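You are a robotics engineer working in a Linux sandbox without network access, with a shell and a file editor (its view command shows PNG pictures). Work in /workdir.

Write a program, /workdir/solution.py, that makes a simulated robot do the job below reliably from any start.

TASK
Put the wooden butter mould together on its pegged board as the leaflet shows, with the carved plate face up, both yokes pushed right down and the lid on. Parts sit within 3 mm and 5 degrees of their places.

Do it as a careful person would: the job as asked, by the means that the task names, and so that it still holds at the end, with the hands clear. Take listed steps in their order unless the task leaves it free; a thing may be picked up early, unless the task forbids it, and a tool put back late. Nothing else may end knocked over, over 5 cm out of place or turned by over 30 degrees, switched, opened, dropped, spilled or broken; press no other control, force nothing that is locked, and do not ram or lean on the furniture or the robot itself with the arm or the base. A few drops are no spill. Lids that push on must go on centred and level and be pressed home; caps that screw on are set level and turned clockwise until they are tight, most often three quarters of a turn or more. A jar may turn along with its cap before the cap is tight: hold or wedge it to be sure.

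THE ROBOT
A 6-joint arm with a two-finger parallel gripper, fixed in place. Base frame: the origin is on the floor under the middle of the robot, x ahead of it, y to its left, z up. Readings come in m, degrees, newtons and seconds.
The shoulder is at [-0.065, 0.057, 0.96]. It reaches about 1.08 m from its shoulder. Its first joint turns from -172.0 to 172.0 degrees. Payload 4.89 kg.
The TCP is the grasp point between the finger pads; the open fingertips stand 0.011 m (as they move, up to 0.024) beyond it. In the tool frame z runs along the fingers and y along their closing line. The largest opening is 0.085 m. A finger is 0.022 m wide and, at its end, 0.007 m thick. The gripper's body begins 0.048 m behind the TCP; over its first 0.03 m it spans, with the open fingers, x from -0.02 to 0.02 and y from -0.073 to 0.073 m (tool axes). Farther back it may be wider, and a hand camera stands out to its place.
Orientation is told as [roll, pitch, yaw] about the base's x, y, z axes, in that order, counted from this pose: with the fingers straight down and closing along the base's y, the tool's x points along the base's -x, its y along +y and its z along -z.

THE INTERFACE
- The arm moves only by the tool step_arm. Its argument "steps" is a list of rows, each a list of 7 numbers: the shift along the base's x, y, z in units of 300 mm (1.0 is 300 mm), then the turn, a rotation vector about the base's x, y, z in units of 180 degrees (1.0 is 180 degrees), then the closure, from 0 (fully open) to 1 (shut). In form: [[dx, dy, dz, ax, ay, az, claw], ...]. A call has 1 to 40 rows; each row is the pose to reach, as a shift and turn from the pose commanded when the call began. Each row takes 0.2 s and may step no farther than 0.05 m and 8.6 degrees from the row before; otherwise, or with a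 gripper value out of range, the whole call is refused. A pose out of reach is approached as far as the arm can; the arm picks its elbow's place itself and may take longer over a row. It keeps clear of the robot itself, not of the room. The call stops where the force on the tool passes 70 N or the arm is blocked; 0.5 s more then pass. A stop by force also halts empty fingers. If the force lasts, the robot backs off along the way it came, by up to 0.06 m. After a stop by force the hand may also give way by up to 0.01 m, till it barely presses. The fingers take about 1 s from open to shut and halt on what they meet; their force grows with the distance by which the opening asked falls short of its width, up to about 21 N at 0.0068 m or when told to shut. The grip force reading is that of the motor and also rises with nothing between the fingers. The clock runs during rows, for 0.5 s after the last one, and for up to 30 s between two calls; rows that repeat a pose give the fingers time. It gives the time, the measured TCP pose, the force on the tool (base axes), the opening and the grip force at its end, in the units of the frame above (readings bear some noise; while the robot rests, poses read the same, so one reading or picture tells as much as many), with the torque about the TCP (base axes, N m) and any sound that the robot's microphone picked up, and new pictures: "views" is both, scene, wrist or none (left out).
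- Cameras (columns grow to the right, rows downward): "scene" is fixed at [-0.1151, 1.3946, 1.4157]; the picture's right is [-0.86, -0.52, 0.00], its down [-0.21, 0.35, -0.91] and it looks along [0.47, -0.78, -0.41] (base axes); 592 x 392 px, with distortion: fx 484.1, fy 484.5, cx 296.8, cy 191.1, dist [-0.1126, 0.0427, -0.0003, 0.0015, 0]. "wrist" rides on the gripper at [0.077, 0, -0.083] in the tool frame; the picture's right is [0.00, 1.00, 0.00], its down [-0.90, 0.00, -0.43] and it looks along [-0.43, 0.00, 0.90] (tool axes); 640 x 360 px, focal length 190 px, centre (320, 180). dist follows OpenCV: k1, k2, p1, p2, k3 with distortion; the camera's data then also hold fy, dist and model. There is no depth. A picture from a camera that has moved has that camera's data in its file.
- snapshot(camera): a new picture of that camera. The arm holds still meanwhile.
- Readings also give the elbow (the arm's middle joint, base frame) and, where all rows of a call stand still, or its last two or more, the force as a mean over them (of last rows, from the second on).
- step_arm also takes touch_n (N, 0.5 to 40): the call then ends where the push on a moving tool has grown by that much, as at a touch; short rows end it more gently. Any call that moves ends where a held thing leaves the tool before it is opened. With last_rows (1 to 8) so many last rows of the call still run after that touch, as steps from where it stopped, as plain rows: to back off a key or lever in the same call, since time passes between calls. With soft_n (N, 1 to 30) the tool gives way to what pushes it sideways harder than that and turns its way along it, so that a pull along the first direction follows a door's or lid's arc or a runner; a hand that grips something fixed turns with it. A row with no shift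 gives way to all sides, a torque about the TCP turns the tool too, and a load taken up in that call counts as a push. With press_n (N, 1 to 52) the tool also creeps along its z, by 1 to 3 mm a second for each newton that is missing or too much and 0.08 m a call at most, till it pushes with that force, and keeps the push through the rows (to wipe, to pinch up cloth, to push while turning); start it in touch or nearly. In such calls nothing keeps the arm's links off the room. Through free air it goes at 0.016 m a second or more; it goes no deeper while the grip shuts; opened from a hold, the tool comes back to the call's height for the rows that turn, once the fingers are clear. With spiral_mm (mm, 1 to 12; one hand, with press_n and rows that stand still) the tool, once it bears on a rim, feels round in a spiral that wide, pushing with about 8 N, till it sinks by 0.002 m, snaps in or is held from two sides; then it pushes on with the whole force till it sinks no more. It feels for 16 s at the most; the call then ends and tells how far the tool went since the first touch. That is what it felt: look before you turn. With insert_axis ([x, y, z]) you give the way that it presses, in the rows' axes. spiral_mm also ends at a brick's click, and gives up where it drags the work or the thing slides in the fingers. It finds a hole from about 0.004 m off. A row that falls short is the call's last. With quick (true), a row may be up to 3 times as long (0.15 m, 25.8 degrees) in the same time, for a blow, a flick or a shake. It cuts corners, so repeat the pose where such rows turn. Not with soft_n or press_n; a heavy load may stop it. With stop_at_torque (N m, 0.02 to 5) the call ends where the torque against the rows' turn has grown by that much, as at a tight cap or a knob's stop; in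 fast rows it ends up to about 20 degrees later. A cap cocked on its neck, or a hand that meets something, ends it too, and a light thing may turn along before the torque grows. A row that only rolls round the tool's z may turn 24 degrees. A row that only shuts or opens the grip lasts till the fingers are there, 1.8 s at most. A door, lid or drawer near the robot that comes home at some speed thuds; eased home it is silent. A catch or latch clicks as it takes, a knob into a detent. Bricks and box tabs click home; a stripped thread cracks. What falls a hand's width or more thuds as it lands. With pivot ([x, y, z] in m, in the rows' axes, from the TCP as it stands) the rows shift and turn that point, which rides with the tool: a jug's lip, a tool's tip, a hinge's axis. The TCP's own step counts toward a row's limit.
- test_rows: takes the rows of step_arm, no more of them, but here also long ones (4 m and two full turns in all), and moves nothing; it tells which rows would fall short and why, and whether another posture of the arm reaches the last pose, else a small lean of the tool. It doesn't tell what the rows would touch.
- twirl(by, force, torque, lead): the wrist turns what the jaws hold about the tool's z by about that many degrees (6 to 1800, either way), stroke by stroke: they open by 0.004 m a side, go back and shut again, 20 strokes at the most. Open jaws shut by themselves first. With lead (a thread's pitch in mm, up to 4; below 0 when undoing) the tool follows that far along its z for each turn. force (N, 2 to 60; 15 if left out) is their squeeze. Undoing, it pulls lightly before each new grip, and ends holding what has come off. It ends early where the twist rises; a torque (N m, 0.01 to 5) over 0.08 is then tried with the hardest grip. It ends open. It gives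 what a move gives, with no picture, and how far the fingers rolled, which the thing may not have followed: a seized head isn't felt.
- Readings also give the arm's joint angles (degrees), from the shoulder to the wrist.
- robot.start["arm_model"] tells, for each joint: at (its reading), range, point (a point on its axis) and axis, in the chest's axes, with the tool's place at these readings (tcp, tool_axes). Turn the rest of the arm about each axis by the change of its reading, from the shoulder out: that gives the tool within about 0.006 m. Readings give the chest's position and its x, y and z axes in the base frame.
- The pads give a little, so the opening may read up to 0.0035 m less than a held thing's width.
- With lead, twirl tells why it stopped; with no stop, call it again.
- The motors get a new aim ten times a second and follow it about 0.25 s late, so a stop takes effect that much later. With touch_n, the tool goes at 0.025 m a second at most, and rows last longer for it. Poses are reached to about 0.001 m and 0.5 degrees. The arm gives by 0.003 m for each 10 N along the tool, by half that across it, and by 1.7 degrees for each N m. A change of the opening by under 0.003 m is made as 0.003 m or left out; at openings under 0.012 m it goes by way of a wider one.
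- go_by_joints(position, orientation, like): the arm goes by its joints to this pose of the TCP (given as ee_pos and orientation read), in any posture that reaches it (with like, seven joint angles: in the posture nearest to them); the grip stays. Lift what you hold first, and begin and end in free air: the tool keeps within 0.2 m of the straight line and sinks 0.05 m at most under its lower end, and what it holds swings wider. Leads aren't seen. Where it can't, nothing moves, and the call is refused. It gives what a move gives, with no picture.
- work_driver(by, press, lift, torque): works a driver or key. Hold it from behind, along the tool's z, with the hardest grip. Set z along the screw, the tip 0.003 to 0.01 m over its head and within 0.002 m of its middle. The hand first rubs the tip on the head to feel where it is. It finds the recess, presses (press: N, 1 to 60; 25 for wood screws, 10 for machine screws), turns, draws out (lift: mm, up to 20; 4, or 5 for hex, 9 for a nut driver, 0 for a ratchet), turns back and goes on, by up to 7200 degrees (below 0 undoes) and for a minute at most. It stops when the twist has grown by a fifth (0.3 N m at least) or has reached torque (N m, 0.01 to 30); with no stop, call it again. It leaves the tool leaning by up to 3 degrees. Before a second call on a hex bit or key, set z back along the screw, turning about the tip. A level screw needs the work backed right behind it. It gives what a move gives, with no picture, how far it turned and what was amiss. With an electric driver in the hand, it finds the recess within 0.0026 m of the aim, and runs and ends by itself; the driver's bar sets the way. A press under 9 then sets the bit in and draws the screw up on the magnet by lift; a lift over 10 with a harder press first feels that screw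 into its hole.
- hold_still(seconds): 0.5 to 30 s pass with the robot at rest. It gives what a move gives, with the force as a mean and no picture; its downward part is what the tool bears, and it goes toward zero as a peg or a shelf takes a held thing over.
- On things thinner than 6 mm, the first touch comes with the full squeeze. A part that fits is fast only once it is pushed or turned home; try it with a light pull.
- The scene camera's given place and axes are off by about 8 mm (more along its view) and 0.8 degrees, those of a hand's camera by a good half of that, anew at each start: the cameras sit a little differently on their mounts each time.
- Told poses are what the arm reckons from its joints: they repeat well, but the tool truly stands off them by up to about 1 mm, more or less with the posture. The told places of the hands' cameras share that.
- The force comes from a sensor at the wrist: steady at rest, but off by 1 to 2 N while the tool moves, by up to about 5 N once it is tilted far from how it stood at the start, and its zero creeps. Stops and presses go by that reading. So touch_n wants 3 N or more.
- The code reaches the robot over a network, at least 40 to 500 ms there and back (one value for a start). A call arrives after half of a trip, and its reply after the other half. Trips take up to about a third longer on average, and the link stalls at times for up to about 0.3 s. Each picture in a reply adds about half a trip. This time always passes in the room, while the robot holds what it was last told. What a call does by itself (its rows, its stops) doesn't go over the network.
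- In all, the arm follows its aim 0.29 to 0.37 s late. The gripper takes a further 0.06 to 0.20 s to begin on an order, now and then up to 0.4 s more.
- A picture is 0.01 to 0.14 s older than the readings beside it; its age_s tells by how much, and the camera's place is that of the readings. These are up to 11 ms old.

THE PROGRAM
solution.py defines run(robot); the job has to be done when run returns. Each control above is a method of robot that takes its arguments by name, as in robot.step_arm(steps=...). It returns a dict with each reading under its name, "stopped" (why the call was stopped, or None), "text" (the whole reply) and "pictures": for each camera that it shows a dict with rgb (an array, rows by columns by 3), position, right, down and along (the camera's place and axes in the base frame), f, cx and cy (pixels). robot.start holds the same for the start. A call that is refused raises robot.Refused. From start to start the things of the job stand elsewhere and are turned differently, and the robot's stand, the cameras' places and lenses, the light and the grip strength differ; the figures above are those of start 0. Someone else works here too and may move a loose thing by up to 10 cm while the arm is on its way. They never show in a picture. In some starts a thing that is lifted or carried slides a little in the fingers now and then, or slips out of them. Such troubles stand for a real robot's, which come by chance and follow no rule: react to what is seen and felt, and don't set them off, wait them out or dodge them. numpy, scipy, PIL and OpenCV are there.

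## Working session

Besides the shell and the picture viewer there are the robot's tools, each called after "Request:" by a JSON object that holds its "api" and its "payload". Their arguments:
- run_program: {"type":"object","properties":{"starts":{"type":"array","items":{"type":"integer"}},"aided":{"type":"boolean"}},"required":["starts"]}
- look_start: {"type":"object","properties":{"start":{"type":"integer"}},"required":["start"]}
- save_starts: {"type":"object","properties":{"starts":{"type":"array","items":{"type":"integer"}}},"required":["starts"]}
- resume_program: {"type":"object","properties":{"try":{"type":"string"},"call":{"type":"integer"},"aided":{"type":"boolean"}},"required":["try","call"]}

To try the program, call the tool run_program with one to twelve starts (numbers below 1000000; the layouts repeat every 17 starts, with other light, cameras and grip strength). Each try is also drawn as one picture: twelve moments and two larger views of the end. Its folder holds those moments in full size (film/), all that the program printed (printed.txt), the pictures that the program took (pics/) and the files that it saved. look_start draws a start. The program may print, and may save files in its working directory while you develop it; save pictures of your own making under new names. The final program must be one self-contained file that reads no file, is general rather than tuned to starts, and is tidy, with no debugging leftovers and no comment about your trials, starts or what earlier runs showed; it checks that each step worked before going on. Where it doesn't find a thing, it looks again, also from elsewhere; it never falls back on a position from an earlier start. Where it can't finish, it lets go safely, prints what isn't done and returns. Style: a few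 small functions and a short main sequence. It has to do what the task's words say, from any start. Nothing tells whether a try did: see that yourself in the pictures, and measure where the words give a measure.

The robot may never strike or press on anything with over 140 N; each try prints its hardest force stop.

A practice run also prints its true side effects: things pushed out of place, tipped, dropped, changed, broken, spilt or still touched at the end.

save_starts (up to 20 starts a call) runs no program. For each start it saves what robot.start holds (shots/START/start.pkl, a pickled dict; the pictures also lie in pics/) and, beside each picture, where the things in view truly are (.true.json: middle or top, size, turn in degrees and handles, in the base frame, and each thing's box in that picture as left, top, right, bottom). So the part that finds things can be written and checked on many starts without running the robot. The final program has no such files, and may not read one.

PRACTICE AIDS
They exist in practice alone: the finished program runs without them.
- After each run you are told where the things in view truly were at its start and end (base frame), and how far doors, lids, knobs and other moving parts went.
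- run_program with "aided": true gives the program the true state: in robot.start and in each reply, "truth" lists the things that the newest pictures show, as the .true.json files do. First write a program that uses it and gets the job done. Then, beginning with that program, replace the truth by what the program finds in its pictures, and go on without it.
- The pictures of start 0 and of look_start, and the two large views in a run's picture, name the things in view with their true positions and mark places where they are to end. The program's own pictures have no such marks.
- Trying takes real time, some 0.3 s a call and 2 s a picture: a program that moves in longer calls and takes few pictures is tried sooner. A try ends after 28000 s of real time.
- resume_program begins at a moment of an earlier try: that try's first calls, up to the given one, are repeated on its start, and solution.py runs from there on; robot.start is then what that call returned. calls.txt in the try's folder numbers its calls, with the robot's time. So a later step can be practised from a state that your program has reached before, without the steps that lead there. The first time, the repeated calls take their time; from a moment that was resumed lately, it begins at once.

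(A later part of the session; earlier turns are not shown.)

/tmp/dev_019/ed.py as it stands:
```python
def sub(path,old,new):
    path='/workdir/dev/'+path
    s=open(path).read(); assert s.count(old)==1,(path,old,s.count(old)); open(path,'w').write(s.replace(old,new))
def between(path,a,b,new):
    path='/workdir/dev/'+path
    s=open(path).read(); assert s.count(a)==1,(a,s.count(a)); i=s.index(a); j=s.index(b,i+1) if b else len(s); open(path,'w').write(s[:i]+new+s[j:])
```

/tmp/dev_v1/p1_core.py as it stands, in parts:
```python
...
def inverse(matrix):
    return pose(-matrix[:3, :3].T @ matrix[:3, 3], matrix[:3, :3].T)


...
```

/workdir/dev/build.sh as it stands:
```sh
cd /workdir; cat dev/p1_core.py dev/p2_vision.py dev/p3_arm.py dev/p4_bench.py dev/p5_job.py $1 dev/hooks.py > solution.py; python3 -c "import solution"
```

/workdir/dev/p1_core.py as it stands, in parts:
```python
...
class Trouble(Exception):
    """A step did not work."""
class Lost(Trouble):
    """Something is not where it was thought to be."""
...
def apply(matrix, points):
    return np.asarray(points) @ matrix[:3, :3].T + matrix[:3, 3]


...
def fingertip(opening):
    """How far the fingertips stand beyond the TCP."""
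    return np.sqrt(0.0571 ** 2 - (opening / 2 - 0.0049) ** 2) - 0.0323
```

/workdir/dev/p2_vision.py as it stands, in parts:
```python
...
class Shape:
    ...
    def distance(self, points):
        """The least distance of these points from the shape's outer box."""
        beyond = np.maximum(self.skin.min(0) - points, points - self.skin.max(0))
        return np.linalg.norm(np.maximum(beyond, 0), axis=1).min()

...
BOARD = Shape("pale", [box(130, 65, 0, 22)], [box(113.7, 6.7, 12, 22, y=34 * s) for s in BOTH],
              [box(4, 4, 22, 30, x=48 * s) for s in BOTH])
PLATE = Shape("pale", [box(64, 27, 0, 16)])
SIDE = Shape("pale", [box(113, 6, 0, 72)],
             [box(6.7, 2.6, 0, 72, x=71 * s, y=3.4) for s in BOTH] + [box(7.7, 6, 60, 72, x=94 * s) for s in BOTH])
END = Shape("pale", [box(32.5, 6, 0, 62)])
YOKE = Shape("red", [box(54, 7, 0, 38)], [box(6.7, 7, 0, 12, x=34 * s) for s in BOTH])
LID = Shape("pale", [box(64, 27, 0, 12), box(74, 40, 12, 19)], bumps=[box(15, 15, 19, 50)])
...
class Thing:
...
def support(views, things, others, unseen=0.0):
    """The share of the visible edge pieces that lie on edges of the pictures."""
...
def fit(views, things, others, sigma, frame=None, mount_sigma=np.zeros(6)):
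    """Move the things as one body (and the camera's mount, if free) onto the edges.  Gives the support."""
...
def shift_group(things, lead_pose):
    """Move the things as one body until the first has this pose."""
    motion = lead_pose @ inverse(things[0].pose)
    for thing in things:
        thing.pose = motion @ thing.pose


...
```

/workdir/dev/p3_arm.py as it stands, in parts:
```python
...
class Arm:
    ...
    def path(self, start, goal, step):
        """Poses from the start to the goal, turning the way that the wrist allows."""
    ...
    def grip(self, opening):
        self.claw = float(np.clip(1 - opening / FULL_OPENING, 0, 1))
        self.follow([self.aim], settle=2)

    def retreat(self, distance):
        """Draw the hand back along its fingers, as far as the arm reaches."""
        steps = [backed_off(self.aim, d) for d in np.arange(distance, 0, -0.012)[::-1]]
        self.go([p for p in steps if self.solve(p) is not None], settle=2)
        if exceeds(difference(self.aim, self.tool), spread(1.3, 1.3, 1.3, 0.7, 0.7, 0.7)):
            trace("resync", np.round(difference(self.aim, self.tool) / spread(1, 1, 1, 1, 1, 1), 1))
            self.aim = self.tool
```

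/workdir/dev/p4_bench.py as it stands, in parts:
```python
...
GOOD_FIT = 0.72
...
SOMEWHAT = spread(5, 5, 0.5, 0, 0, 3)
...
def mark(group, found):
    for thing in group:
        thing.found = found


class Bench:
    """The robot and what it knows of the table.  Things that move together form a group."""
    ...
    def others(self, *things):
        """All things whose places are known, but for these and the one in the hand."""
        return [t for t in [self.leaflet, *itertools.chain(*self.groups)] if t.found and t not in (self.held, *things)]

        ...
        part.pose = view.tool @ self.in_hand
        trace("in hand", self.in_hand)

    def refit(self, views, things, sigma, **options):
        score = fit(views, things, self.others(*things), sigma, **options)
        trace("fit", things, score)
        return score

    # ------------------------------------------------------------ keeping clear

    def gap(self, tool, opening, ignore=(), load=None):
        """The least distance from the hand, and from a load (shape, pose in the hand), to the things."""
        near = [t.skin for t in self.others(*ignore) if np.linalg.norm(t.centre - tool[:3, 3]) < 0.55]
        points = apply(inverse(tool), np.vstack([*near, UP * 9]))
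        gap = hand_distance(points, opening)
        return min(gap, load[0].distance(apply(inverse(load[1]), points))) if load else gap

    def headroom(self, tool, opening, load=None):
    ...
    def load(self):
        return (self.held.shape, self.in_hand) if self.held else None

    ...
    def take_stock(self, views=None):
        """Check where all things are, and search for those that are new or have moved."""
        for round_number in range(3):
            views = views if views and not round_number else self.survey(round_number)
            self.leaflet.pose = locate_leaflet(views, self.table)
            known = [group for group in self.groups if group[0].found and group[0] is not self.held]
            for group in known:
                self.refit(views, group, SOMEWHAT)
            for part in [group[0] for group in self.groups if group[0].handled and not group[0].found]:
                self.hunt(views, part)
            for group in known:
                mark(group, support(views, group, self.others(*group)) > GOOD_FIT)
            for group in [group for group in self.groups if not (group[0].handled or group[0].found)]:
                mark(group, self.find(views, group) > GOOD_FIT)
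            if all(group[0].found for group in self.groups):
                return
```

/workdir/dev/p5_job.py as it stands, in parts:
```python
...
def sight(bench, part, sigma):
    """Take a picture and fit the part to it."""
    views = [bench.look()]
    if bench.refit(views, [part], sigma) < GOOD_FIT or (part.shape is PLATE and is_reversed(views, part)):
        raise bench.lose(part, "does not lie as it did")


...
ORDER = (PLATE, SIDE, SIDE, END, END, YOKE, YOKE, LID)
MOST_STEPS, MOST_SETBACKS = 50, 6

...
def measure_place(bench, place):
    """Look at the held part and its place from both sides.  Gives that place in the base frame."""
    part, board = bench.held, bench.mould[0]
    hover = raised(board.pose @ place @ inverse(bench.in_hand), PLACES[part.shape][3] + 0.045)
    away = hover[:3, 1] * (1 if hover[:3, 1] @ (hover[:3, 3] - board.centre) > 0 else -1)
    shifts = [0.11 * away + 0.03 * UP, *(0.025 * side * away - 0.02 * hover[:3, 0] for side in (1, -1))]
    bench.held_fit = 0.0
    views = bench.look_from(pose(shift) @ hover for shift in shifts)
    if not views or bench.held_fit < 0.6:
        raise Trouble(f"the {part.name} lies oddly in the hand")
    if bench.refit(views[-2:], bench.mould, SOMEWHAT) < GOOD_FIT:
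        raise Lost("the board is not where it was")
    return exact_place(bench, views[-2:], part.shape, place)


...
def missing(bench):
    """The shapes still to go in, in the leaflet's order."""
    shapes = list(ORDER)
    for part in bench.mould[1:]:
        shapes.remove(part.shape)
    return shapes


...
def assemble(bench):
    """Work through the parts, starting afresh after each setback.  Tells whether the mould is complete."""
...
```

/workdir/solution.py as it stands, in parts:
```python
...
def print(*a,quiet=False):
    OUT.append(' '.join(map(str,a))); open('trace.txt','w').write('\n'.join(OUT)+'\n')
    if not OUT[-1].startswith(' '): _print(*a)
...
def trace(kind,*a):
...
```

```bash
cd /workdir; sed -n 331,800p dev/p5_job.py
```

```text
    return height()


def seat(bench):
    """Bring the held part to its place and put it in."""
    arm, part = bench.arm, bench.held
    entry = PLACES[part.shape][3]
    for _ in range(2):
        roll, place = best_place(bench, part, bench.in_hand, arm.opening)
        if not np.isfinite(roll):
            raise Trouble(f"the hand cannot bring the {part.name} to its place")
        if lower_into_place(bench, measure_place(bench, place), entry) < 0.003:
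            let_go(bench, 0.008)
            part.pose = bench.mould[0].pose @ place
            bench.groups.remove([part])
            bench.mould.append(part)
            return
        arm.retreat(entry + 0.02)
    raise Trouble(f"the {part.name} does not go in")


def press_home(bench, part):
    """Push on the part's top with shut fingers."""
    arm = bench.arm
    goal = pose(apply(part.pose, UP * part.shape.skin[:, 2].max()) + UP * fingertip(0), arm.aim[:3, :3])
    arm.grip(0)
    arm.move(raised(goal, 0.012))
    arm.feel(raised(goal, -0.02), force=30, step=0.003)
    trace("pressed", difference(goal, arm.tool))
    arm.retreat(0.03)


def sits_right(bench, views, part):
    """Measure a part on the mould, and tell whether it is in its place."""
    place, middle = part.pose, pose(part.shape.centre)
    score = bench.refit(views, [part], spread(1, 1, 3, 1.5, 1.5, 0.7))
    off = difference(place @ middle, part.pose @ middle)
    trace("off", off, round(score, 2))
    if score < 0.6 or exceeds(off, spread(2.6, 2.6, 2, 3, 3, 3)):
        return False
    part.pose = place
    return True


def view_mould(bench):
    """Look at the mould along and across."""
    arm, board = bench.arm, bench.mould[0]
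    arm.grip(FULL_OPENING)
    facing, yaw = heading(arm.outward(board.centre)) - 12, lean_and_yaw(arm.aim[:3, :3])[1]
    first = facing - (facing - heading(board.pose[:3, 0])) % 90
    middle = apply(board.pose, [0, 0, 0.6 * max(t.skin[:, 2].max() - board.pose[2, 3] for t in bench.mould)])
    views = bench.look_from(bench.aimed_at(middle, angle, 15, 0.2)
                            for angle in sorted((first, first + 90), key=lambda a: abs(wrapped(a - yaw))))
    if bench.refit(views, bench.mould, SOMEWHAT) < 0.6:
        raise Lost("the board is not where it was")
    return views


def leans_out(bench, views, side):
    place = measured(bench, views, side, SIDE, spread(0.4, 0.3, 0.2, 2.5, 0, 0.1))
    return apply(inverse(side.pose) @ place, UP * SIDE.size[2])[1] < -1.8 * MM


def straighten(bench, side):
    """Squeeze a side that is wedged aslant in its slot upright again."""
    arm = bench.arm
    hold = min(upright_holds(SIDE), key=lambda h: wrist_roll(bench, side, side.pose @ h.pose, h.width, h.open))
    arm.grip(hold.open)
    bench.travel(backed_off(side.pose @ hold.pose, 0.045))
    if not arm.feel(backed_off(side.pose @ hold.pose, 0.008), 4):
        arm.grip(0)
        arm.grip(hold.open)
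    arm.retreat(0.045)


def inspect(bench):
    """Check the mould.  A part on top that does not sit right no longer counts to it."""
    views = view_mould(bench)
    aslant = [p for p in bench.mould if p.shape is SIDE and missing(bench).count(YOKE) == 2 and leans_out(bench, views, p)]
    for side in aslant:
        straighten(bench, side)
        views = view_mould(bench)
    for part in [part for part in bench.mould[:0:-1] if part.shape in (bench.mould[-1].shape, YOKE)]:
        if not sits_right(bench, views, part):
            raise bench.lose(part, "does not sit right")


# ---------------------------------------------------------------- the job

def missing(bench):
    """The shapes still to go in, in the leaflet's order."""
    shapes = list(ORDER)
    for part in bench.mould[1:]:
        shapes.remove(part.shape)
    return shapes


def next_step(bench):
    """Put the next part in, or else get it ready for that."""
    if not bench.held:
        fetch(bench, missing(bench)[0])
    if bench.held:
        part = bench.held
        seat(bench)
        if part.shape in (YOKE, LID):
            press_home(bench, part)
        inspect(bench)


def get_clear(bench):
    """Draw back, and note if the hand has lost its part."""
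    arm = bench.arm
    if bench.held:
        arm.grip(0)
        if arm.opening < 0.006:
            bench.held.pose = arm.tool @ bench.in_hand
            bench.held.found, bench.held = False, None
    arm.retreat(0.05)
    if not bench.held:
        arm.grip(FULL_OPENING)


def recover(bench, trouble):
    """Find everything again, and put a held part down for a fresh grip unless only the mould has moved."""
    get_clear(bench)
    bench.take_stock(None if bench.calibrated else bench.get_bearings())
    if not isinstance(trouble, Lost):
        free_the_hand(bench)
    if not bench.held and len(bench.mould) > 1:
        inspect(bench)


def assemble(bench):
    """Work through the parts, starting afresh after each setback.  Tells whether the mould is complete."""
    trouble, setbacks = Lost("nothing has been found yet"), 0
    for _ in range(MOST_STEPS):
        try:
            if trouble:
                recover(bench, trouble)
            else:
                next_step(bench)
            trouble = None
        except (Trouble, bench.robot.Refused) as error:
            print(f"Setback: {error}.")
            trouble, setbacks = error, setbacks + 1
        if not (trouble or missing(bench)) or setbacks > MOST_SETBACKS:
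            break
    return not (trouble or missing(bench))


def run(robot):
    bench = Bench(robot)
    trace("bench", bench)
    done = assemble(bench)
    with contextlib.suppress(Trouble, robot.Refused):
        get_clear(bench)
        free_the_hand(bench)
    print("done", done, "missing", len(missing(bench)))
```

```bash
cd /workdir; sed -n 1,290p dev/p2_vision.py
```

```text
# ---------------------------------------------------------------- models

def box(half_length, half_width, bottom, top, x=0.0, y=0.0):
    return np.array([[x - half_length, y - half_width, bottom], [x + half_length, y + half_width, top]]) * MM


def lattice(*coordinates):
    return np.stack(np.meshgrid(*coordinates, indexing="ij"), -1)


def skin_of(boxes, pitch):
    """Points all over the faces of these boxes."""
    points = []
    for low, high in boxes:
        grid = lattice(*[np.linspace(a, b, int((b - a) / pitch) + 2) for a, b in zip(low, high)])
        points.append(grid[((grid == low) | (grid == high)).any(-1)])
    return np.vstack(points)


class Shape:
    """Boxes less cuts, with x the long way and z up.  Bumps are round bits without sharp edges."""

    def __init__(self, colour, solids, cuts=(), bumps=(), pitch=0.005):
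        planes = [np.unique([b[:, axis] for b in [*solids, *cuts]]) for axis in range(3)]
        centres = lattice(*[(p[1:] + p[:-1]) / 2 for p in planes])
        filled = np.zeros(centres.shape[:3], bool)
        for index, (low, high) in enumerate([*solids, *cuts]):
            filled[((centres > low) & (centres < high)).all(-1)] = index < len(solids)
        cells = np.stack([lattice(*[p[:-1] for p in planes]), lattice(*[p[1:] for p in planes])], -2)
        self.colour, self.main_box = colour, solids[-1]
        self.boxes = np.array([*cells[filled], *bumps])
        self.bounds = np.array([[p[0] for p in planes], [p[-1] for p in planes]])
        self.size = self.bounds[1] - self.bounds[0]
        self.centre = self.bounds.mean(0)
        self.symmetric = bool((filled == filled[::-1, ::-1]).all() and np.allclose(planes[1], -planes[1][::-1]))
        self.skin = skin_of([*solids, *bumps], pitch)
        self.middles, self.spans, self.faces = map(np.array, zip(*self.edge_pieces(planes, filled)))

    def distance(self, points):
        """The least distance of these points from the shape's outer box."""
        beyond = np.maximum(self.skin.min(0) - points, points - self.skin.max(0))
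        return np.linalg.norm(np.maximum(beyond, 0), axis=1).min()

    def with_edges(self, chosen):
        """The same shape with only some of its edge pieces."""
        shape = copy.copy(self)
        shape.middles, shape.spans, shape.faces = self.middles[chosen], self.spans[chosen], self.faces[chosen]
        return shape

    @staticmethod
    def edge_pieces(planes, filled):
        """Short pieces of the outside edges: middle, span and the normals of their two faces."""
        for a, b, c in ((0, 1, 2), (1, 2, 0), (2, 0, 1)):
            cell = np.pad(filled, 1).transpose(a, b, c)[1:-1]
            around = np.stack([cell[:, :-1, :-1], cell[:, :-1, 1:], cell[:, 1:, :-1], cell[:, 1:, 1:]], -1)
            for i, j, k in np.argwhere(around.sum(-1) == 1):
                start, length = planes[a][i], planes[a][i + 1] - planes[a][i]
                corner, axes = around[i, j, k].argmax(), np.eye(3)[[a, b, c]]
                faces = axes[1:] * [[1 - 2 * (corner // 2)], [1 - 2 * (corner % 2)]]
                count = round(length / np.clip(length / 4, 0.005, 0.009))
                for n in range(count):
                    middle = np.array([start + (n + 0.5) * length / count, planes[b][j], planes[c][k]]) @ axes
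                    yield middle, axes[0] * length / count, faces


BOTH = (-1, 1)
BEVEL = 0.8 * MM
BOARD = Shape("pale", [box(130, 65, 0, 22)], [box(113.7, 6.7, 12, 22, y=34 * s) for s in BOTH],
              [box(4, 4, 22, 30, x=48 * s) for s in BOTH])
PLATE = Shape("pale", [box(64, 27, 0, 16)])
SIDE = Shape("pale", [box(113, 6, 0, 72)],
             [box(6.7, 2.6, 0, 72, x=71 * s, y=3.4) for s in BOTH] + [box(7.7, 6, 60, 72, x=94 * s) for s in BOTH])
END = Shape("pale", [box(32.5, 6, 0, 62)])
YOKE = Shape("red", [box(54, 7, 0, 38)], [box(6.7, 7, 0, 12, x=34 * s) for s in BOTH])
LID = Shape("pale", [box(64, 27, 0, 12), box(74, 40, 12, 19)], bumps=[box(15, 15, 19, 50)])
LONG_HOLDER = Shape("wood", [box(125, 50, 0, 22)])
SHORT_HOLDER = Shape("wood", [box(50, 45, 0, 22)])
LEAFLET = Shape("white", [box(210, 96, 0, 2)], pitch=0.015,
                bumps=[box(210, 96 - 16 * n, 44 * n, 44 * n + 44, y=16 * n) for n in range(6)])


class Thing:
    def __init__(self, name, shape, place=np.eye(4)):
        self.name, self.shape, self.pose = name, shape, place
        self.found = self.handled = False

    @property
    def centre(self):
        return apply(self.pose, self.shape.centre)

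    @property
    def skin(self):
        return apply(self.pose, self.shape.skin)

    @property
    def level_frame(self):
        """Axes at the centre with z up and x along one of the thing's level edges."""
        edge = self.pose[:3, int(abs(self.pose[2, 0]) > 0.7)]
        return pose(self.centre, turn("z", heading(edge)))

    def reverse(self):
        self.pose = self.pose @ pose(UP * self.shape.size, turn("y", 180))

    def encloses(self, point):
        point = apply(inverse(self.pose), point)
        return ((point > self.shape.boxes[:, 0] - MM) & (point < self.shape.boxes[:, 1] + MM)).all(1).any()

    def hides(self, points, eye):
        """Which of the points this thing hides from the eye."""
        back = inverse(self.pose)
        points = apply(back, points)
        rays = unit(apply(back, eye) - points) + 1e-9
        hidden = np.zeros(len(points), bool)
        near = np.linalg.norm(np.cross(self.shape.centre - points, rays), axis=1) < np.linalg.norm(self.shape.size)
        depths = (self.shape.boxes - points[near, None, None]) / rays[near, None, None]
        enter, leave = depths.min(2).max(-1), depths.max(2).min(-1)
        hidden[near] = (leave > np.maximum(enter, 0) + 0.3 * MM).any(1)
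        return hidden


def hand_slabs(opening):
    """The hand as rounded slabs, mirrored in y: x from, x to, (y, z) of both ends, radius."""
    h, t = opening / 2 / MM, fingertip(opening) / MM
    crank = np.radians(39 - 46 * opening / FULL_OPENING)
    knuckle = 30.6 + 31.7 * np.cos(crank), -83 + 31.7 * np.sin(crank)
    return MM * np.array([[-11, 11, h + 3.7, t - 3.7, h + 3.7, t - 36, 3.7],
                          [-8, 8, h + 8, t - 20, h + 8, t - 44, 6],
                          [-13.5, 13.5, h + 8, t - 44.6, h + 26, t - 50.6, 6],
                          [-19.5, 19.5, h + 7.8, t - 44.6, 12.7, -76.6, 6],
                          [-13.5, 13.5, h + 26, t - 50.6, *knuckle, 6.5],
                          [-20, 20, 0, -68, 15, -68, 20],
                          [-60, 40, 0, -120, 0, -280, 40],
                          [40, 100, 0, -100, 5, -100, 25]])


def slab_points(slab):
    x0, x1, y0, z0, y1, z1, radius = slab
    return np.array([[x, y + radius * np.cos(a), z + radius * np.sin(a)] for x in (x0, x1)
                     for y, z in ((y0, z0), (y1, z1)) for a in np.arange(8) * np.pi / 4])


def hand_points(opening):
    return np.vstack([slab_points(slab) * [1, side, 1] for slab in hand_slabs(opening) for side in BOTH])


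def hand_distance(points, opening):
    """The least distance of these points, in the tool's frame, from the hand."""
    points = points[np.argsort(np.linalg.norm(points - [0.02, 0, -0.05], axis=1))[:6000]]
    x, profile, gaps = points[:, 0], np.c_[np.abs(points[:, 1]), points[:, 2]], []
    for x0, x1, y0, z0, y1, z1, radius in hand_slabs(opening):
        line, offsets = np.array([y1 - y0, z1 - z0]), profile - [y0, z0]
        beside = np.linalg.norm(offsets - np.outer(np.clip(offsets @ line / (line @ line), 0, 1), line), axis=1)
        gaps.append(np.hypot(np.maximum(np.maximum(x0 - x, x - x1), 0), np.maximum(beside - radius, 0)).min())
    return min(gaps)


# ---------------------------------------------------------------- pictures

def camera_pose(picture):
    axes = np.array([picture["right"], picture["down"], picture["along"]]).T
    return pose(picture["position"], Rotation.from_matrix(axes).as_matrix())


class View:
    """One wrist picture.  The mount is a shared, growing correction of the camera's told place."""

    def __init__(self, picture, tool, opening, mount):
        rgb = cv2.GaussianBlur(picture["rgb"].astype(np.float32), (0, 0), 0.6)
        self.image = np.dstack([rgb, 2 * (rgb[..., 0] - rgb[..., 1])])
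        self.told = camera_pose(picture)
        self.focal, self.middle = picture["f"], np.array([picture["cx"], picture["cy"]]) - 0.5
        self.tool, self.opening, self.mount = tool, opening, mount
        self.clear = self.beside_the_hand()

    @property
    def camera(self):
        return self.told @ self.mount

    def project(self, points):
        local = apply(inverse(self.camera), points)
        return (local[..., :2] / np.maximum(local[..., 2:], 1e-3) * self.focal + self.middle).astype(np.float32)

    def beside_the_hand(self):
        """Mask of the pixels that neither the hand nor the picture's border spoils."""
        mask = np.zeros(self.image.shape[:2], np.float32)
        mask[3:-3, 3:-3] = 1
        for slab, side in itertools.product(hand_slabs(self.opening)[:6], BOTH):
            self.blank(mask, apply(self.tool, slab_points(slab) * [1, side, 1]))
        calibrated = not np.allclose(self.mount, np.eye(4))
        return cv2.erode(mask, np.ones((5, 5) if calibrated else (31, 31)), borderValue=1) * mask

    def sample(self, layer, points):
        return cv2.remap(layer, self.project(points), None, cv2.INTER_LINEAR)

    def blank(self, mask, points, margin=0):
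        """Clear the mask inside the outline of these points."""
        if len(points):
            outline = cv2.convexHull(self.project(points).clip(-5000, 5000).round().astype(np.int32))
            cv2.fillConvexPoly(mask, outline, 0)
            cv2.polylines(mask, [outline], True, 0, 1 + 2 * margin)

    def coloured(self, colour):
        """Mask of one class of colours, balanced on the grey body of the hand."""
        red, green, blue = np.log(self.image[..., :3] + 4).transpose(2, 0, 1)
        hand = np.s_[-22:-4, 290:350]
        redness, warmth = red - green - (red - green)[hand].mean(), red - blue - (red - blue)[hand].mean()
        table = cv2.blur(redness, (3, 3)) < -0.1
        brightness = green - np.median(green[table]) if table.any() else green - green.mean()
        wood = (warmth > 0.2) & (redness > 0)
        return {"table": table, "wood": wood, "red": wood & (redness > 0.27),
                "pale": wood & (redness < 0.33) & (brightness > -0.35),
                "white": ~table & (brightness > 0)}[colour].astype(np.float32)


# ---------------------------------------------------------------- fitting models to edges

class Edges:
    """The visible edge pieces of some things in one view, and the picture's edges across each."""

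    STEP = 0.25

    def __init__(self, view, things, others):
        eye = view.camera[:3, 3]
        corners = np.vstack([apply(t.pose, t.shape.middles) for t in things])
        spans = np.vstack([t.shape.spans @ t.pose[:3, :3].T for t in things])
        faces = np.vstack([t.shape.faces @ t.pose[:3, :3].T for t in things])
        facing = np.einsum("nfk,nk->nf", faces, unit(eye - corners))
        crease = facing.min(1) > 0
        rounding = unit(np.einsum("nfk,nf->nk", faces, np.where(crease[:, None], 1, np.abs(facing[:, ::-1]))))
        points = corners + BEVEL * (rounding - faces.sum(1))
        ends = np.stack([points - 0.35 * spans, points + 0.35 * spans], 1)
        along = np.diff(view.project(ends), axis=1)[:, 0]
        grazed = facing.min(1) < np.minimum(0.6 * np.linalg.norm(eye - corners, axis=1), 0.12)
        seen = (facing.max(1) > 0) & ~(crease & grazed) & (np.linalg.norm(along, axis=1) > 1)
        seen &= view.sample(view.clear, ends).min(1) > 0.9
        for thing in [*things, *others]:
            seen[seen] = ~thing.hides(corners[seen], eye)
        self.view, self.points, self.along = view, points[seen], along[seen]
        self.pixels = view.project(self.points)
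        self.across = unit(self.along[:, ::-1] * [-1, 1])
        self.weights = np.where(crease[seen], 0.4, 1.0) * np.minimum(np.linalg.norm(self.along, axis=1) / 3, 1)
        self.local = apply(inverse(view.camera), self.points)
        slant = (self.across * self.local[:, :2]).sum(1) / self.local[:, 2]
        self.gradient = np.c_[self.across, -slant] * view.focal / self.local[:, 2:]

    def by_motion(self, frame):
        """Pixels across each piece for small motions of the things in this frame."""
        gradient = self.gradient @ self.view.camera[:3, :3].T @ frame[:3, :3]
        return np.hstack([gradient, np.cross(apply(inverse(frame), self.points), gradient)])

    def by_mount(self):
        return -np.hstack([self.gradient, np.cross(self.local, self.gradient)])

    def peaks(self, reach):
        """Strength (0 to 1) of the picture's edges at offsets up to reach pixels across each piece."""
        offsets = np.arange(-reach - 0.5, reach + 0.6, self.STEP)
        line = self.pixels[:, None] + offsets[:, None] * self.across[:, None]
        profile = np.mean([cv2.remap(self.view.image, (line + t * self.along[:, None]).astype(np.float32), None,
                                     cv2.INTER_CUBIC, borderMode=cv2.BORDER_REPLICATE)
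                           for t in np.linspace(-0.5, 0.5, 5)], axis=0)
        slope = cv2.blur(np.linalg.norm(profile[:, 4:] - profile[:, :-4], axis=2), (3, 1))
        peak = (slope >= cv2.dilate(slope, np.ones((1, 7)))) & (slope > 0.4 * cv2.dilate(slope, np.ones((1, 25))))
        return peak * slope ** 2 / (slope ** 2 + 70)


def gather(edges, reach):
    """Offsets, and edge strengths and weights of the pieces, over several views."""
    strengths = np.vstack([e.peaks(reach) for e in edges])
    return np.linspace(-reach, reach, strengths.shape[1]), strengths, np.concatenate([e.weights for e in edges])


def visible_edges(views, things, others):
    return [e for e in (Edges(view, things, others) for view in views) if len(e.points)]


def roam(edges, slopes, sigma):
    """The motion, within about sigma, that lays most pieces on edges: an annealed random search."""
    blur = np.median(np.linalg.norm(slopes * sigma, axis=1))
    reach = int(np.clip(2.5 * np.percentile(np.linalg.norm(slopes * sigma, axis=1), 80), 3, 45))
    offsets, strengths, weights = gather(edges, reach)
    scaled, rng = slopes * sigma, np.random.default_rng(0)
    rarity = (scaled @ np.linalg.inv(scaled.T @ scaled + np.eye(len(sigma))) * scaled).sum(1)
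    weights, chosen = weights * np.sqrt(rarity + 1e-6), rng.permutation(len(weights))[:250]
    strengths, weights, slopes = strengths[chosen] * weights[chosen, None], weights[chosen], slopes[chosen]
    elite, scale = np.zeros((1, len(sigma))), 1.0
    while True:
        width = max(0.8, 0.25 * blur * scale)
        merit = np.zeros_like(strengths)
        for size in (0.5, 1.0, 1.6):
```

```bash
cd /workdir; sed -n 291,600p dev/p2_vision.py; cat dev/rec.sh dev/brief.sh dev/resume.py
```

```text
            merit += cv2.dilate(strengths, np.ones((1, 1 + 2 * int(size * width / Edges.STEP))))
        merit[:, [0, -1]] = 0
        strides = rng.normal(size=(2500, len(sigma))) * sigma * scale
        strides[:1000] *= np.eye(len(sigma))[rng.choice(np.flatnonzero(sigma), 1000)] / scale
        tries = np.vstack([elite, elite[rng.integers(len(elite), size=2500)] + strides])
        index = np.clip((tries @ slopes.T + reach) / Edges.STEP + 0.5, 0, len(offsets) - 1).astype(int)
        score = merit[np.arange(len(weights)), index].sum(1) / weights.sum() / 3
        score -= 0.003 * ((tries / (sigma + 1e-9)) ** 2).sum(1)
        elite = tries[np.argsort(-score)[:40]]
        if blur * scale < 1:
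            return elite[0]
        scale *= 0.55


def settle(edges, slopes, sigma, moved):
    """Robust least squares on the nearest edges, with a prior that counts the motion so far."""
    offsets, strengths, weights = gather(edges, 4)
    scaled, change = slopes * sigma, np.zeros(len(sigma))
    for width in (1.5, 1.0, 0.7, 0.5):
        misses = offsets - (scaled @ change)[:, None]
        merit = strengths / (1 + (misses / width) ** 2) ** 2
        trust = merit.max(1) * weights / 0.7 ** 2
        change = np.linalg.solve(scaled.T * trust @ scaled + np.eye(len(sigma)),
                                 scaled.T @ (trust * offsets[merit.argmax(1)]) - moved / (sigma + 1e-9))
    return change * sigma


def support(views, things, others, unseen=0.0):
    """The share of the visible edge pieces that lie on edges of the pictures."""
    edges = visible_edges(views, things, others)
    if sum(len(e.points) for e in edges) < 10:
        return unseen
    offsets, strengths, weights = gather(edges, 4)
    return float(np.average((strengths * np.exp(-(offsets / 1.4) ** 4)).max(1), weights=weights))


def fit(views, things, others, sigma, frame=None, mount_sigma=np.zeros(6)):
    """Move the things as one body (and the camera's mount, if free) onto the edges.  Gives the support."""
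    frame = things[0].level_frame if frame is None else frame
    sigma, moved = np.r_[sigma, mount_sigma], np.zeros(12)
    for breadth in (1.0, 0.8, 0.25, None, None):
        edges = visible_edges(views, things, others)
        if not edges:
            return 0.0
        slopes = np.vstack([np.hstack([e.by_motion(frame), e.by_mount()]) for e in edges])
        change = roam(edges, slopes, sigma * breadth) if breadth else settle(edges, slopes, sigma, moved)
        moved += change
        motion = frame @ nudge(change[:6]) @ inverse(frame)
        for thing in things:
            thing.pose = motion @ thing.pose
        views[0].mount[:] = views[0].mount @ nudge(change[6:])
    return support(views, things, others)


# ---------------------------------------------------------------- searching

class Table:
    """The table top, with x pointing away from the robot.  Until it is seen, it is taken to lie ahead."""

    def __init__(self, views, base, height=TABLE_GUESS):
        grid = lattice(*[np.arange(-1.7, 1.7, 0.01)] * 2, [height])[:, :, 0]
        green = sum(view.sample(view.coloured("table") * view.clear, grid) for view in views) > 0.5
        green = cv2.morphologyEx(green.astype(np.uint8), cv2.MORPH_OPEN, np.ones((5, 5)))
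        if not green.any():
            green[np.linalg.norm(grid[..., :2] - base[:2] - [0.5, 0], axis=2) < 0.3] = 1
        _, labels, stats, _ = cv2.connectedComponentsWithStats(green)
        top = grid[labels == 1 + stats[1:, cv2.CC_STAT_AREA].argmax()]
        middle, size, yaw = cv2.minAreaRect(top[:, :2].astype(np.float32))
        yaw += 90 * (size[0] > size[1])
        yaw += 180 * (turn("z", yaw)[:2, 0] @ (middle - base[:2]) < 0)
        self.pose, self.half = pose([*middle, height], turn("z", yaw)), np.sort(size) / 2
        self.height, self.yaw, self.middle = height, yaw, top.mean(0)
        stand = base[:2] + 0.25 * np.array(list(itertools.product(BOTH, BOTH)))
        self.room = cv2.convexHull(np.vstack([top[:, :2], stand]).astype(np.float32))

    def inset(self, point):
        """How far a point is inside the space between the robot and the table's far edges, where no wall can be."""
        return cv2.pointPolygonTest(self.room, tuple(point[:2].tolist()), True)

    def corners(self):
        return apply(self.pose, lattice(*np.outer(self.half, BOTH), [0]).reshape(-1, 3))


def locate_leaflet(views, table):
    """The pose in which a leaning sheet covers the most white and has the most table beside it."""
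    sheet = lattice(np.linspace(-0.19, 0.19, 7), [0], np.linspace(0.015, 0.2, 5)).reshape(-1, 3)
    border = np.vstack([sheet[:5] - [0.04, 0, 0], sheet[-5:] + [0.04, 0, 0], sheet[::5] - [0, 0.03, 0.015]])
    points = np.vstack([sheet, border])
    points[:, 1] += 0.73 * points[:, 2] - 0.096
    white, green = [[v.coloured(colour) * v.clear for v in views] for colour in ("white", "table")]
    rng, scale = np.random.default_rng(0), np.array([0.4, 0.5, 2.0])
    elite = np.array([[*table.pose[:2, 3], 0]])
    for _ in range(9):
        tries = elite[rng.integers(len(elite), size=4000)] + rng.normal(size=(4000, 3)) * scale
        rotations = Rotation.from_euler("z", tries[:, 2]).as_matrix()
        places = points @ rotations.transpose(0, 2, 1) + np.c_[tries[:, :2], np.full(4000, table.height)][:, None]
        score = sum(view.sample(w - g, places[:, :len(sheet)]).mean(1) + view.sample(g, places[:, len(sheet):]).mean(1)
                    for view, w, g in zip(views, white, green))
        elite, scale = tries[np.argsort(-score)[:40]], scale * 0.5
    return pose([*elite[0, :2], table.height], turn("z", np.degrees(elite[0, 2])))


def outlines(views, others, colour, size, height, region, count=4, cell=0.003):
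    """The likeliest places (x, y, yaw) of a level rectangle of this colour and size at this height."""
    (x0, y0), (x1, y1) = region[:, :2].min(0), region[:, :2].max(0)
    grid = lattice(np.arange(x0, x1, cell), np.arange(y0, y1, cell), [height])[:, :, 0]
    ridges, filled, seen = 0j, 0.0, 0.3
    for view in views:
        clear = view.clear.copy()
        for skin in (other.skin for other in others):
            view.blank(clear, skin[skin[:, 2] > height - 4 * MM])
        clear = cv2.erode(view.sample(clear, grid), np.ones((3, 3)))
        image = view.sample(view.image, grid)
        slope = cv2.Sobel(image, -1, 0, 1, scale=1 / 8) + 1j * cv2.Sobel(image, -1, 1, 0, scale=1 / 8)
        ridges = ridges + clear * (slope ** 2).sum(2) / ((np.abs(slope) ** 2).sum(2) + 100)
        filled = filled + clear * view.sample(view.coloured(colour), grid)
        seen = seen + clear
    ridges, filled = (ridges / seen).astype(np.complex64), (filled / seen).astype(np.float32)
    radius = int(np.hypot(*size) / 2 / cell) + 3
    window = lattice(*[np.arange(-radius, radius + 1) * cell] * 2)
    best, best_yaw = np.full(filled.shape, -1.0), np.zeros(filled.shape)
    for yaw in np.arange(0, 180, min(8, np.degrees(3.5 * cell / max(size)))):
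        beyond = np.abs(window @ turn("z", yaw)[:2, :2]) - np.array(size) / 2
        ends, flanks = [(np.exp(-(beyond[..., a] / cell / 1.2) ** 2) * (beyond[..., 1 - a] < 0)) for a in (0, 1)]
        inside = (beyond.max(-1) < -cell / 2).astype(float)
        border = 0.4 * ends / ends.sum() - 0.6 * flanks / flanks.sum()
        score = cv2.filter2D((ridges * np.exp(-2j * np.radians(yaw))).real.astype(np.float32), -1, border)
        score += 0.6 * cv2.filter2D(filled, -1, inside / inside.sum())
        best_yaw[score > best], best = yaw, np.maximum(score, best)
    peaks = np.argwhere((best == cv2.dilate(best, np.ones((9, 9)))) & (best > 0.45))
    return [(*grid[i, j, :2], best_yaw[i, j]) for i, j in sorted(peaks, key=lambda p: -best[tuple(p)])[:count]]


def shift_group(things, lead_pose):
    """Move the things as one body until the first has this pose."""
    motion = lead_pose @ inverse(things[0].pose)
    for thing in things:
        thing.pose = motion @ thing.pose


def search(views, things, others, region, rests, count=4):
    """Put the things where they fit best in the region.  Rests are the first one's possible (rotation, floor)."""
    shape, best = things[0].shape, (0.0, things[0].pose)
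    for rotation, floor in rests:
        size = np.abs(rotation @ shape.size)
        for x, y, yaw in outlines(views, others, shape.colour, size[:2], floor + size[2], region, count):
            for flip in (0, 180)[:1 + (len(things) > 1 or not shape.symmetric)]:
                shift_group(things, pose([x, y, floor + size[2] / 2], turn("z", yaw + flip) @ rotation)
                            @ pose(-shape.centre))
                score = fit(views, things, others, spread(8, 10, 0.5, 0, 0, 4))
                if score > best[0] and not any(other.encloses(things[0].centre) for other in others):
                    best = score, things[0].pose
    shift_group(things, best[1])
    return best[0]


# ---------------------------------------------------------------- searching for a part that lies anyhow

CORNERS = lattice(BOTH, BOTH, BOTH).reshape(-1, 3)
BOX_EDGES = np.array([(a, b) for a, b in itertools.combinations(range(8), 2) if (CORNERS[a] != CORNERS[b]).sum() == 1])


class StrayEdges:
    """The edges in a view that no known thing explains, sorted into eight directions."""

    def __init__(self, view, others, colour):
        slope = cv2.Sobel(view.image, -1, 1, 0) + 1j * cv2.Sobel(view.image, -1, 0, 1)
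        slope = np.sqrt((slope ** 2).sum(2))
        stray = cv2.Canny(slope.real.astype(np.int16), slope.imag.astype(np.int16), 40, 80, L2gradient=True)
        known = Edges(view, others, [])
        lines = known.pixels[:, None] + 0.75 * np.array(BOTH)[:, None] * known.along[:, None]
        cv2.polylines(stray, list(lines.round().astype(np.int32)), False, 0, 2)
        aligned = [np.abs(np.sin(np.angle(slope) - k * np.pi / 8)) > np.cos(0.33) for k in range(8)]
        self.distances = np.array([cv2.distanceTransform((stray * view.clear * a == 0).astype(np.uint8), cv2.DIST_L2, 3)
                                   for a in aligned])
        self.view, self.filled = view, np.where(view.clear, view.coloured("red" if colour == "red" else "wood"), 0.5)

    def rate(self, centres, rotations, half, blur):
        """How well boxes in these poses match the edges, to within blur pixels, and the colour."""
        view, (height, width) = self.view, self.filled.shape
        corners = view.project(centres[:, None] + (CORNERS * half) @ rotations.transpose(0, 2, 1))
        corners = corners.clip(0, np.float32([width - 1, height - 1]))
        start, run = corners[:, BOX_EDGES[:, 0]], np.diff(corners[:, BOX_EDGES], axis=2)[:, :, 0]
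        direction = np.round(np.arctan2(run[..., 1], run[..., 0]) * 8 / np.pi).astype(int) % 8
        x, y = np.array([start + t * run + 0.5 for t in (0.1, 0.3, 0.5, 0.7, 0.9)], int).transpose(3, 0, 1, 2)
        hits = np.where(view.clear[y, x], 1 / (1 + (self.distances[direction, y, x] / blur) ** 2), 0.25).mean(0)
        eye, outward = np.einsum("nk,nkj->nj", view.camera[:3, 3] - centres, rotations), CORNERS[BOX_EDGES].mean(1)
        weights = np.array([0, 1, 0.4])[(eye[:, None] * outward > half).sum(2)] * np.sqrt((outward == 0) @ half)
        x, y = (0.7 * corners + 0.3 * corners.mean(1, keepdims=True) + 0.5).astype(int).T
        return (hits * weights).sum(1) / (weights.sum(1) + 1e-9) + 0.4 * self.filled[y, x].mean(0)


def random_rests(spot, reach, half, count, rng):
    """Centres and rotations of boxes that lie or lean round a spot on the table, or on top of other things."""
    odds = 1 / half[::-1] / (1 / half).sum()
    stands = np.array([np.eye(3), turn("x", 90), turn("y", 90)])[rng.choice(3, count, p=odds)]
    tilts = rng.normal(size=(count, 3)) * rng.choice([0, 0.15, 0.6], (count, 1))
    rotations = from_rotvec(np.outer(rng.uniform(0, 2 * np.pi, count), UP)) @ from_rotvec(tilts) @ stands
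    heights = np.abs(rotations[:, 2]) @ half + rng.uniform(-0.06, 0.09, count).clip(0)
    return spot + np.c_[rng.normal(size=(count, 2)) * reach, heights], rotations


def likely_boxes(views, shape, others, spot, reach):
    """Poses of the shape's main box on stray edges: many random ones climb uphill, and the best go on."""
    half, rng = np.diff(shape.main_box, axis=0)[0] / 2, np.random.default_rng()
    strays = [StrayEdges(view, others, shape.colour) for view in views]
    levers = np.sqrt((half ** 2).sum() - half ** 2)

    def rate(centres, rotations, blur):
        sunk = np.maximum(spot[2] - 2 * MM + np.abs(rotations[:, 2]) @ half - centres[:, 2], 0)
        return np.mean([s.rate(centres, rotations, half, blur) for s in strays], axis=0) - 20 * sunk

    centres, rotations = random_rests(spot, reach, half, 100000, rng)
    for count, blur in ((2400, 6), (900, 4), (300, 2.5), (100, 1.5)):
        scores = rate(centres, rotations, blur)
        best = np.argsort(-scores)[:count]
        centres, rotations, scores = centres[best], rotations[best], scores[best]
        for _ in range(50):
            strides = rng.normal(size=(count, 6)) * (rng.random((count, 6)) < 0.4) * blur * 1.2 * MM
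            moved = centres + np.einsum("njk,nk->nj", rotations, strides[:, :3])
            turned = rotations @ from_rotvec(strides[:, 3:] / levers)
            tried = rate(moved, turned, blur)
            better = tried > scores
            centres[better], rotations[better], scores[better] = moved[better], turned[better], tried[better]
    boxes, extents = [], np.hstack([centres, np.abs(rotations * half).reshape(-1, 9)])
    for index in np.argsort(-scores):
        if all(np.abs(extents[index] - extents[other]).max() > 2 * MM for other in boxes):
            boxes.append(index)
    trace("boxes", np.round(scores[boxes[:5]], 2))
    return [pose(centres[index], rotations[index]) for index in boxes[:4]]


def search_anyhow(views, part, others, spot, reach):
    """Put the part where it fits best round the spot, however it is tilted.  Gives the support."""
    shape, best = part.shape, (0.0, part.pose)
    flips = [np.eye(3), turn("y", 90 if shape is END else 180), turn("z", 180), turn("x", 180)]
    guesses = [place @ pose(rotation=flip) @ pose(-shape.main_box.mean(0))
               for place in likely_boxes(views, shape, others, spot, reach) for flip in flips[:4 - 2 * shape.symmetric]]
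    for part.pose in [part.pose, *guesses]:
        score = fit(views, [part], others, spread(2, 2, 2, 2, 2, 2), frame=part.pose @ pose(shape.centre))
        if score > best[0] and not any(other.encloses(part.centre) for other in others if other.name != "holder"):
            best = score, part.pose
    part.pose = best[1]
    return best[0]


def is_reversed(views, part):
    """Whether an end or the plate, whose outlines look alike both ways up, is modelled the wrong way up."""
    if part.shape is not PLATE:
        return part.shape is END and part.pose[2, 2] < 0
    facing = [unit(apply(inverse(part.pose), view.camera[:3, 3]) - PLATE.centre)[2] for view in views]
    view, slant = max(zip(views, facing), key=lambda pair: abs(pair[1]))
    face = apply(part.pose, lattice(np.arange(-38, 39), np.arange(-14, 15), [16 * (slant > 0)])[:, :, 0] * MM)
    shades = view.sample(view.image, face)[view.sample(view.clear, face) > 0.9][:, 1]
    if abs(slant) < 0.4 or len(shades) < 800:
        return False
    carved = np.percentile(shades, 6) < 0.8 * np.percentile(shades, 70)
    trace("carving", round(np.percentile(shades, 6) / np.percentile(shades, 70), 2), round(slant, 2))
    return carved != (slant > 0)
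for d in "$@"; do echo "== $d"; grep -e HUNTED -e rearrange -e ' drag ' -e Setback -e ' off ' -e '!!' -e Error -e '^calls' $d/trace.txt | grep -v -e '!!.*left the tool' | sed 's/^ *//; s/Setback: //; s/the arm stopped short//; s/\.0\([],]\)/\1/g; s/; the commanded.*//; s/-0\./0./g; s/\.\([] ]\)/\1/g' | cut -c1-150 | awk '/^off/{if($8>0.8 && $4<1.5)next} {if(seen[$0]++>1)next; print}'; done
for d in "$@"; do echo "=== $d"; grep -v -e ' fit ' -e creep -e yaw $d/trace.txt | python3 -c "
import sys,re
out=[];last=None
for l in sys.stdin:
    l=l.strip()
    if l.startswith('slid'):
        m=l.split(); 
        if float(m[2])-float(m[1])>0.04 or float(m[3])-float(m[1])>0.09 or float(m[1])<0.72: out.append('<'+re.sub(r' +',' ',l)+'>')
        continue
    if l.startswith('in hand'): last=l; continue
    if l.startswith('short'):
        l=l[:l.index(']')+1]
        if out and out[-1]==l: continue
        if last: out.append(last); last=None
    if l.startswith('local'): l=re.sub(r' +',' ',l)
    if l.startswith('pressed'): l=l[:l.index(']')+1]
    if l.startswith('off'): l+='\n'
    if l.startswith('!!'): l='\n'+l[:200]+'\n'
    if l.startswith('Setback'): l+='\n'
    out.append(l)
print(' | '.join(out).replace('\n | ','\n'))
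"; done
"""resume.py RUN PIC 'code'  -> solution.py that restores the bench at that picture and runs the code."""
import sys,os,pickle,base64
os.system('sh dev/build.sh')
sys.path.insert(0,'dev')
from fake import *
run,i=sys.argv[1],int(sys.argv[2]); start=int(run.split('start')[1])%17
b,view,L=bench_of(run,i,start)
st=dict(mount=b.mount,table={k:v for k,v in vars(b.table).items()},leaflet=b.leaflet.pose,in_hand=b.in_hand,
  groups=[[(t.name,SHAPES.index(t.shape),t.pose,t is b.held) for t in g] for g in b.groups])
def plain(x):
    if isinstance(x,np.ndarray): return f'np.array({x.tolist()!r},dtype="{x.dtype}")'
    if isinstance(x,dict): return '{'+','.join(f'{k!r}:{plain(v)}' for k,v in x.items())+'}'
    if isinstance(x,(list,tuple)): return '['+','.join(map(plain,x))+']'
    return repr(x.item() if isinstance(x,np.generic) else x)
code=sys.argv[3]
if os.path.exists(code): code=open(code).read()
open('solution.py','a').write(f'''
STATE={plain(st)}
def restore(robot):
    bench=Bench(robot); trace("bench",bench)
    bench.mount[:]=STATE['mount']; vars(bench.table).update(STATE['table']); bench.leaflet.pose=STATE['leaflet']; bench.leaflet.found=bench.calibrated=True
    bench.groups=[]
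    for g in STATE['groups']:
        bench.groups.append([])
        for n,k,P,h in g:
            t=Thing(n,SHAPES[k],P); t.found=True; bench.groups[-1].append(t)
            if h: bench.held,bench.in_hand,bench.as_gripped,bench.held_fit,t.handled=t,STATE['in_hand'],STATE['in_hand'],0.9,True
            t.handled=t.handled or abs(P[2,2])<0.99
    bench.mould=bench.groups[0]
    bench.arm.claw=1.0 if bench.held else max(0.0,1-bench.arm.opening/FULL_OPENING)
    return bench
def _run(robot):
    global ORDER
    bench=restore(robot); arm=bench.arm
'''+''.join('    '+l+'\n' for l in code.split('\n')))
print('call',L[i]['pic']['call'],'held',b.held and b.held.name,[[t.name for t in g] for g in b.groups])
```

```bash
cd /workdir; cat > /tmp/e.py <<'EOF'
import sys; sys.path.insert(0,'dev')
from ed import *
sub('p4_bench.py','''    # ------------------------------------------------------------ keeping clear
''','''    def refit_mould(self, views):
        """Fit the mould, or else the board alone.  Tells whether the parts on the board are still in place."""
        if self.refit(views, self.mould, SOMEWHAT) > GOOD_FIT:
            return True
        board = Thing("board", BOARD, self.mould[0].pose)
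        if fit(views, [board], self.others(self.mould[0]), SOMEWHAT) < 0.6:
            raise Lost("the board is not where it was")
        shift_group(self.mould, board.pose)
        return False

    # ------------------------------------------------------------ keeping clear
''')
sub('p4_bench.py','''                mark(group, support(views, group, self.others(*group)) > GOOD_FIT)
''','''                mark(group, any(support(views, some, self.others(*some)) > GOOD_FIT for some in (group, group[:1])))
''')
sub('p5_job.py','''    if bench.refit(views[-2:], bench.mould, SOMEWHAT) < GOOD_FIT:
        raise Lost("the board is not where it was")
''','''    if not bench.refit_mould(views[-2:]):
        raise Trouble("the mould does not look as it should")
''')
sub('p5_job.py','''    if bench.refit(views, bench.mould, SOMEWHAT) < 0.6:
        raise Lost("the board is not where it was")
    return views
''','''    bench.refit_mould(views)
    return views
''')
sub('p5_job.py','''    if bench.refit(views, [part], sigma) < GOOD_FIT or''','''    if bench.refit(views, [part], sigma) < 0.6 or''')
sub('p5_job.py','''    arm = bench.arm
    bench.held.pose = arm.tool @ bench.in_hand
    bench.held = None
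    arm.grip(arm.opening + margin)
    arm.retreat(0.045)
''','''    """Open the fingers by this margin and draw them clear of the part."""
    arm, skin = bench.arm, apply(bench.in_hand, bench.held.shape.skin)
    depth = fingertip(arm.opening) - skin[np.abs(skin[:, 0]) < 0.02, 2].min(initial=0)
    bench.held.pose = arm.tool @ bench.in_hand
    bench.held = None
    arm.grip(arm.opening + margin)
    arm.retreat(max(0.045, depth + 0.015))
''')
sub('p5_job.py','MOST_STEPS, MOST_SETBACKS = 50, 6','MOST_STEPS, MOST_SETBACKS = 70, 12')
sub('p5_job.py','''def recover(bench, trouble):''','''def is_cluttered(bench):
    """Whether a loose part lies on the board or on the mould."""
    back = inverse(bench.mould[0].pose)
    return any(BOARD.distance(apply(back, t.skin) * [1, 1, 0]) == 0 for t in bench.others(*bench.mould) if t.handled)


def recover(bench, trouble):''')
sub('p5_job.py','''    if not bench.held and len(bench.mould) > 1:
''','''    if len(bench.mould) > 1 and not (bench.held or is_cluttered(bench)):
''')
between('p5_job.py','def run(robot):',None,'''def report(bench):
    names = {PLATE: "carved plate", SIDE: "long side", END: "end", YOKE: "yoke", LID: "lid"}
    left = [names[shape] for shape in missing(bench)]
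    print(f"Not done. Still to be fitted: {', '.join(left)}." if left else "Not done: the mould could not be checked.")


def run(robot):
    bench = Bench(robot)
    trace("bench", bench)
    done = assemble(bench)
    for step in (get_clear, free_the_hand):
        with contextlib.suppress(Trouble, robot.Refused):
            step(bench)
    if done:
        print("The butter mould is assembled.")
    else:
        report(bench)
''')
EOF
python3 /tmp/e.py
cat > dev/final.sh <<'EOF'
cd /workdir; cat dev/p1_core.py dev/p2_vision.py dev/p3_arm.py dev/p4_bench.py dev/p5_job.py | grep -v '^ *trace(' > solution.py; python3 -c "import solution"; grep -c trace solution.py; wc -l solution.py; awk 'length>120{print FILENAME": "FNR}' solution.py
EOF
sh dev/final.sh; sh dev/rec.sh runs/022_start7 runs/022_start2
```

```text
0
1554 solution.py
solution.py: 877
solution.py: 974
solution.py: 1461
== runs/022_start7
drag plate [0.1   0.08  0  ]
 (practice drop of end at [0.7248, 0.4236, 0.8539]).
HUNTED [49] end 0.94 at [726, -432, 781] up [0, 0.33, 0.94] off 1.2
rearrange end [0 0 1] [0 0 1] [ 0.36 0.65]
the end does not lie as it did.
!! call 194 ['heard: thud'] [0.3603, 0.6501, 0.9178] 0.0852
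HUNTED [64] end 0.76 at [330, -631, 747] up [0.01, 1, 0.01] off 1.4
HUNTED [67] end 0.75 at [330, -631, 747] up [-0, 1, 0] off 1.2
rearrange end [0 1 0] [0 0 1] [ 0.36 0.65]
 (practice drop of end at [0.5971, 0.3033, 0.9356]).
HUNTED [93] end 0.89 at [606, -284, 834] up [0.68, -0, 0.73] off 1.7
the board is not where it was.
the board is not where it was.
calls 789 pictures 316 robot time 1442.2 cpu 189
== runs/022_start2
 (stopped in row 1: the held thing left the tool
HUNTED [26] plate 0.83 at [932, -69, 747] up [0, 0.01, 1] off 1.5
HUNTED [30] plate 0.83 at [932, -69, 747] up [0, 0, 1] off 1.0
 (practice drop of end at [0.4798, 0.1828, 0.9347]).
HUNTED [65] end 0.94 at [476, 161, 833] up [0.64, 0.12, 0.76] off 1.2
the board is not where it was.
the board is not where it was.
calls 729 pictures 307 robot time 1369.5 cpu 171
```

```bash
cd /workdir; cat dev/fake.py; grep -n -e 'practice drop' -e HUNTED runs/022_start7/trace.txt | cut -c1-150; python3 - <<'EOF'
import pickle
for r,rng in(('022_start7',range(80,95)),('022_start2',range(52,67))):
    L=pickle.load(open(f'runs/{r}/log.pkl','rb'))
    print([(i,L[i]['pic']['call'],L[i]['held']) for i in rng])
EOF
```

```text
import sys,pickle,glob;sys.path.insert(0,'dev');sys.path.insert(0,'.')
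import solution as S
from solution import *
def bench_of(run,i,start):
    """A bench as it stood at picture i of a run."""
    L=pickle.load(open(glob.glob(f'runs/{run}*')[0]+'/log.pkl','rb'))
    class R: pass
    R.start=pickle.load(open(f'shots/{start}/start.pkl','rb'))
    b=Bench(R); S.CTX['bench']=b
    def view(k):
        l=L[k]; p=dict(l['pic']); p['rgb']=cv2.imdecode(p['rgb'],1); return View(p,l['tool'],l['opening'],b.mount)
    b.mount[:]=L[-1]['mount']; l=L[i]
    T=[Thing(n,SHAPES[k],P.copy()) for n,k,P,h in l['things']]
    for t in T: t.found=True
    b.leaflet=T[0]; board=[t for t in T if t.shape is BOARD][0]
    b.mould=[t for t,x in zip(T,l['things']) if not x[3] and t.shape is not LEAFLET and (np.abs(apply(inverse(board.pose),t.centre))<[.13,.06,.12]).all()]
    b.groups=[b.mould]; rest=[t for t in T[1:] if t not in b.mould]; held=[t for t,x in zip(T,l['things']) if x[3]]
    for h in [t for t in rest if t.name=='holder']:
        g=[t for t in rest if t.shape in(SIDE,END) and t not in held and np.linalg.norm(t.centre[:2]-h.centre[:2])<0.04]+[h]
        b.groups.append(g); rest=[t for t in rest if t not in g]
    b.groups+=[[t] for t in rest]
    for t,x in zip(T,l['things']):
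        if x[3]: b.held,b.in_hand=t,inverse(l['tool'])@t.pose
    b.table=Table([view(k) for k in range(9)],b.arm.base,board.pose[2,3])
    return b,view,L
117:Setback: the arm stopped short (practice drop of end at [0.7248, -0.4236, 0.8539]).
126:     HUNTED [49] end 0.94 at [726.0, -432.0, 781.0] up [0.0, 0.33, 0.94] off 1.2
153:     HUNTED [64] end 0.76 at [330.0, -631.0, 747.0] up [-0.01, 1.0, 0.01] off 1.4
157:     HUNTED [67] end 0.75 at [330.0, -631.0, 747.0] up [-0.0, 1.0, 0.0] off 1.2
215:Setback: the arm stopped short (practice drop of end at [0.5971, -0.3033, 0.9356]).
224:     HUNTED [93] end 0.89 at [606.0, -284.0, 834.0] up [-0.68, -0.0, 0.73] off 1.7
[(80, 273, None), (81, 276, None), (82, 282, 'end'), (83, 284, 'end'), (84, 290, None), (85, 292, None), (86, 294, None), (87, 296, None), (88, 298, None), (89, 300, None), (90, 303, None), (91, 305, None), (92, 307, None), (93, 309, None), (94, 311, None)]
[(52, 173, None), (53, 176, None), (54, 182, 'end'), (55, 184, 'end'), (56, 190, None), (57, 192, None), (58, 194, None), (59, 196, None), (60, 198, None), (61, 200, None), (62, 202, None), (63, 204, None), (64, 206, None), (65, 208, None), (66, 210, None)]
```

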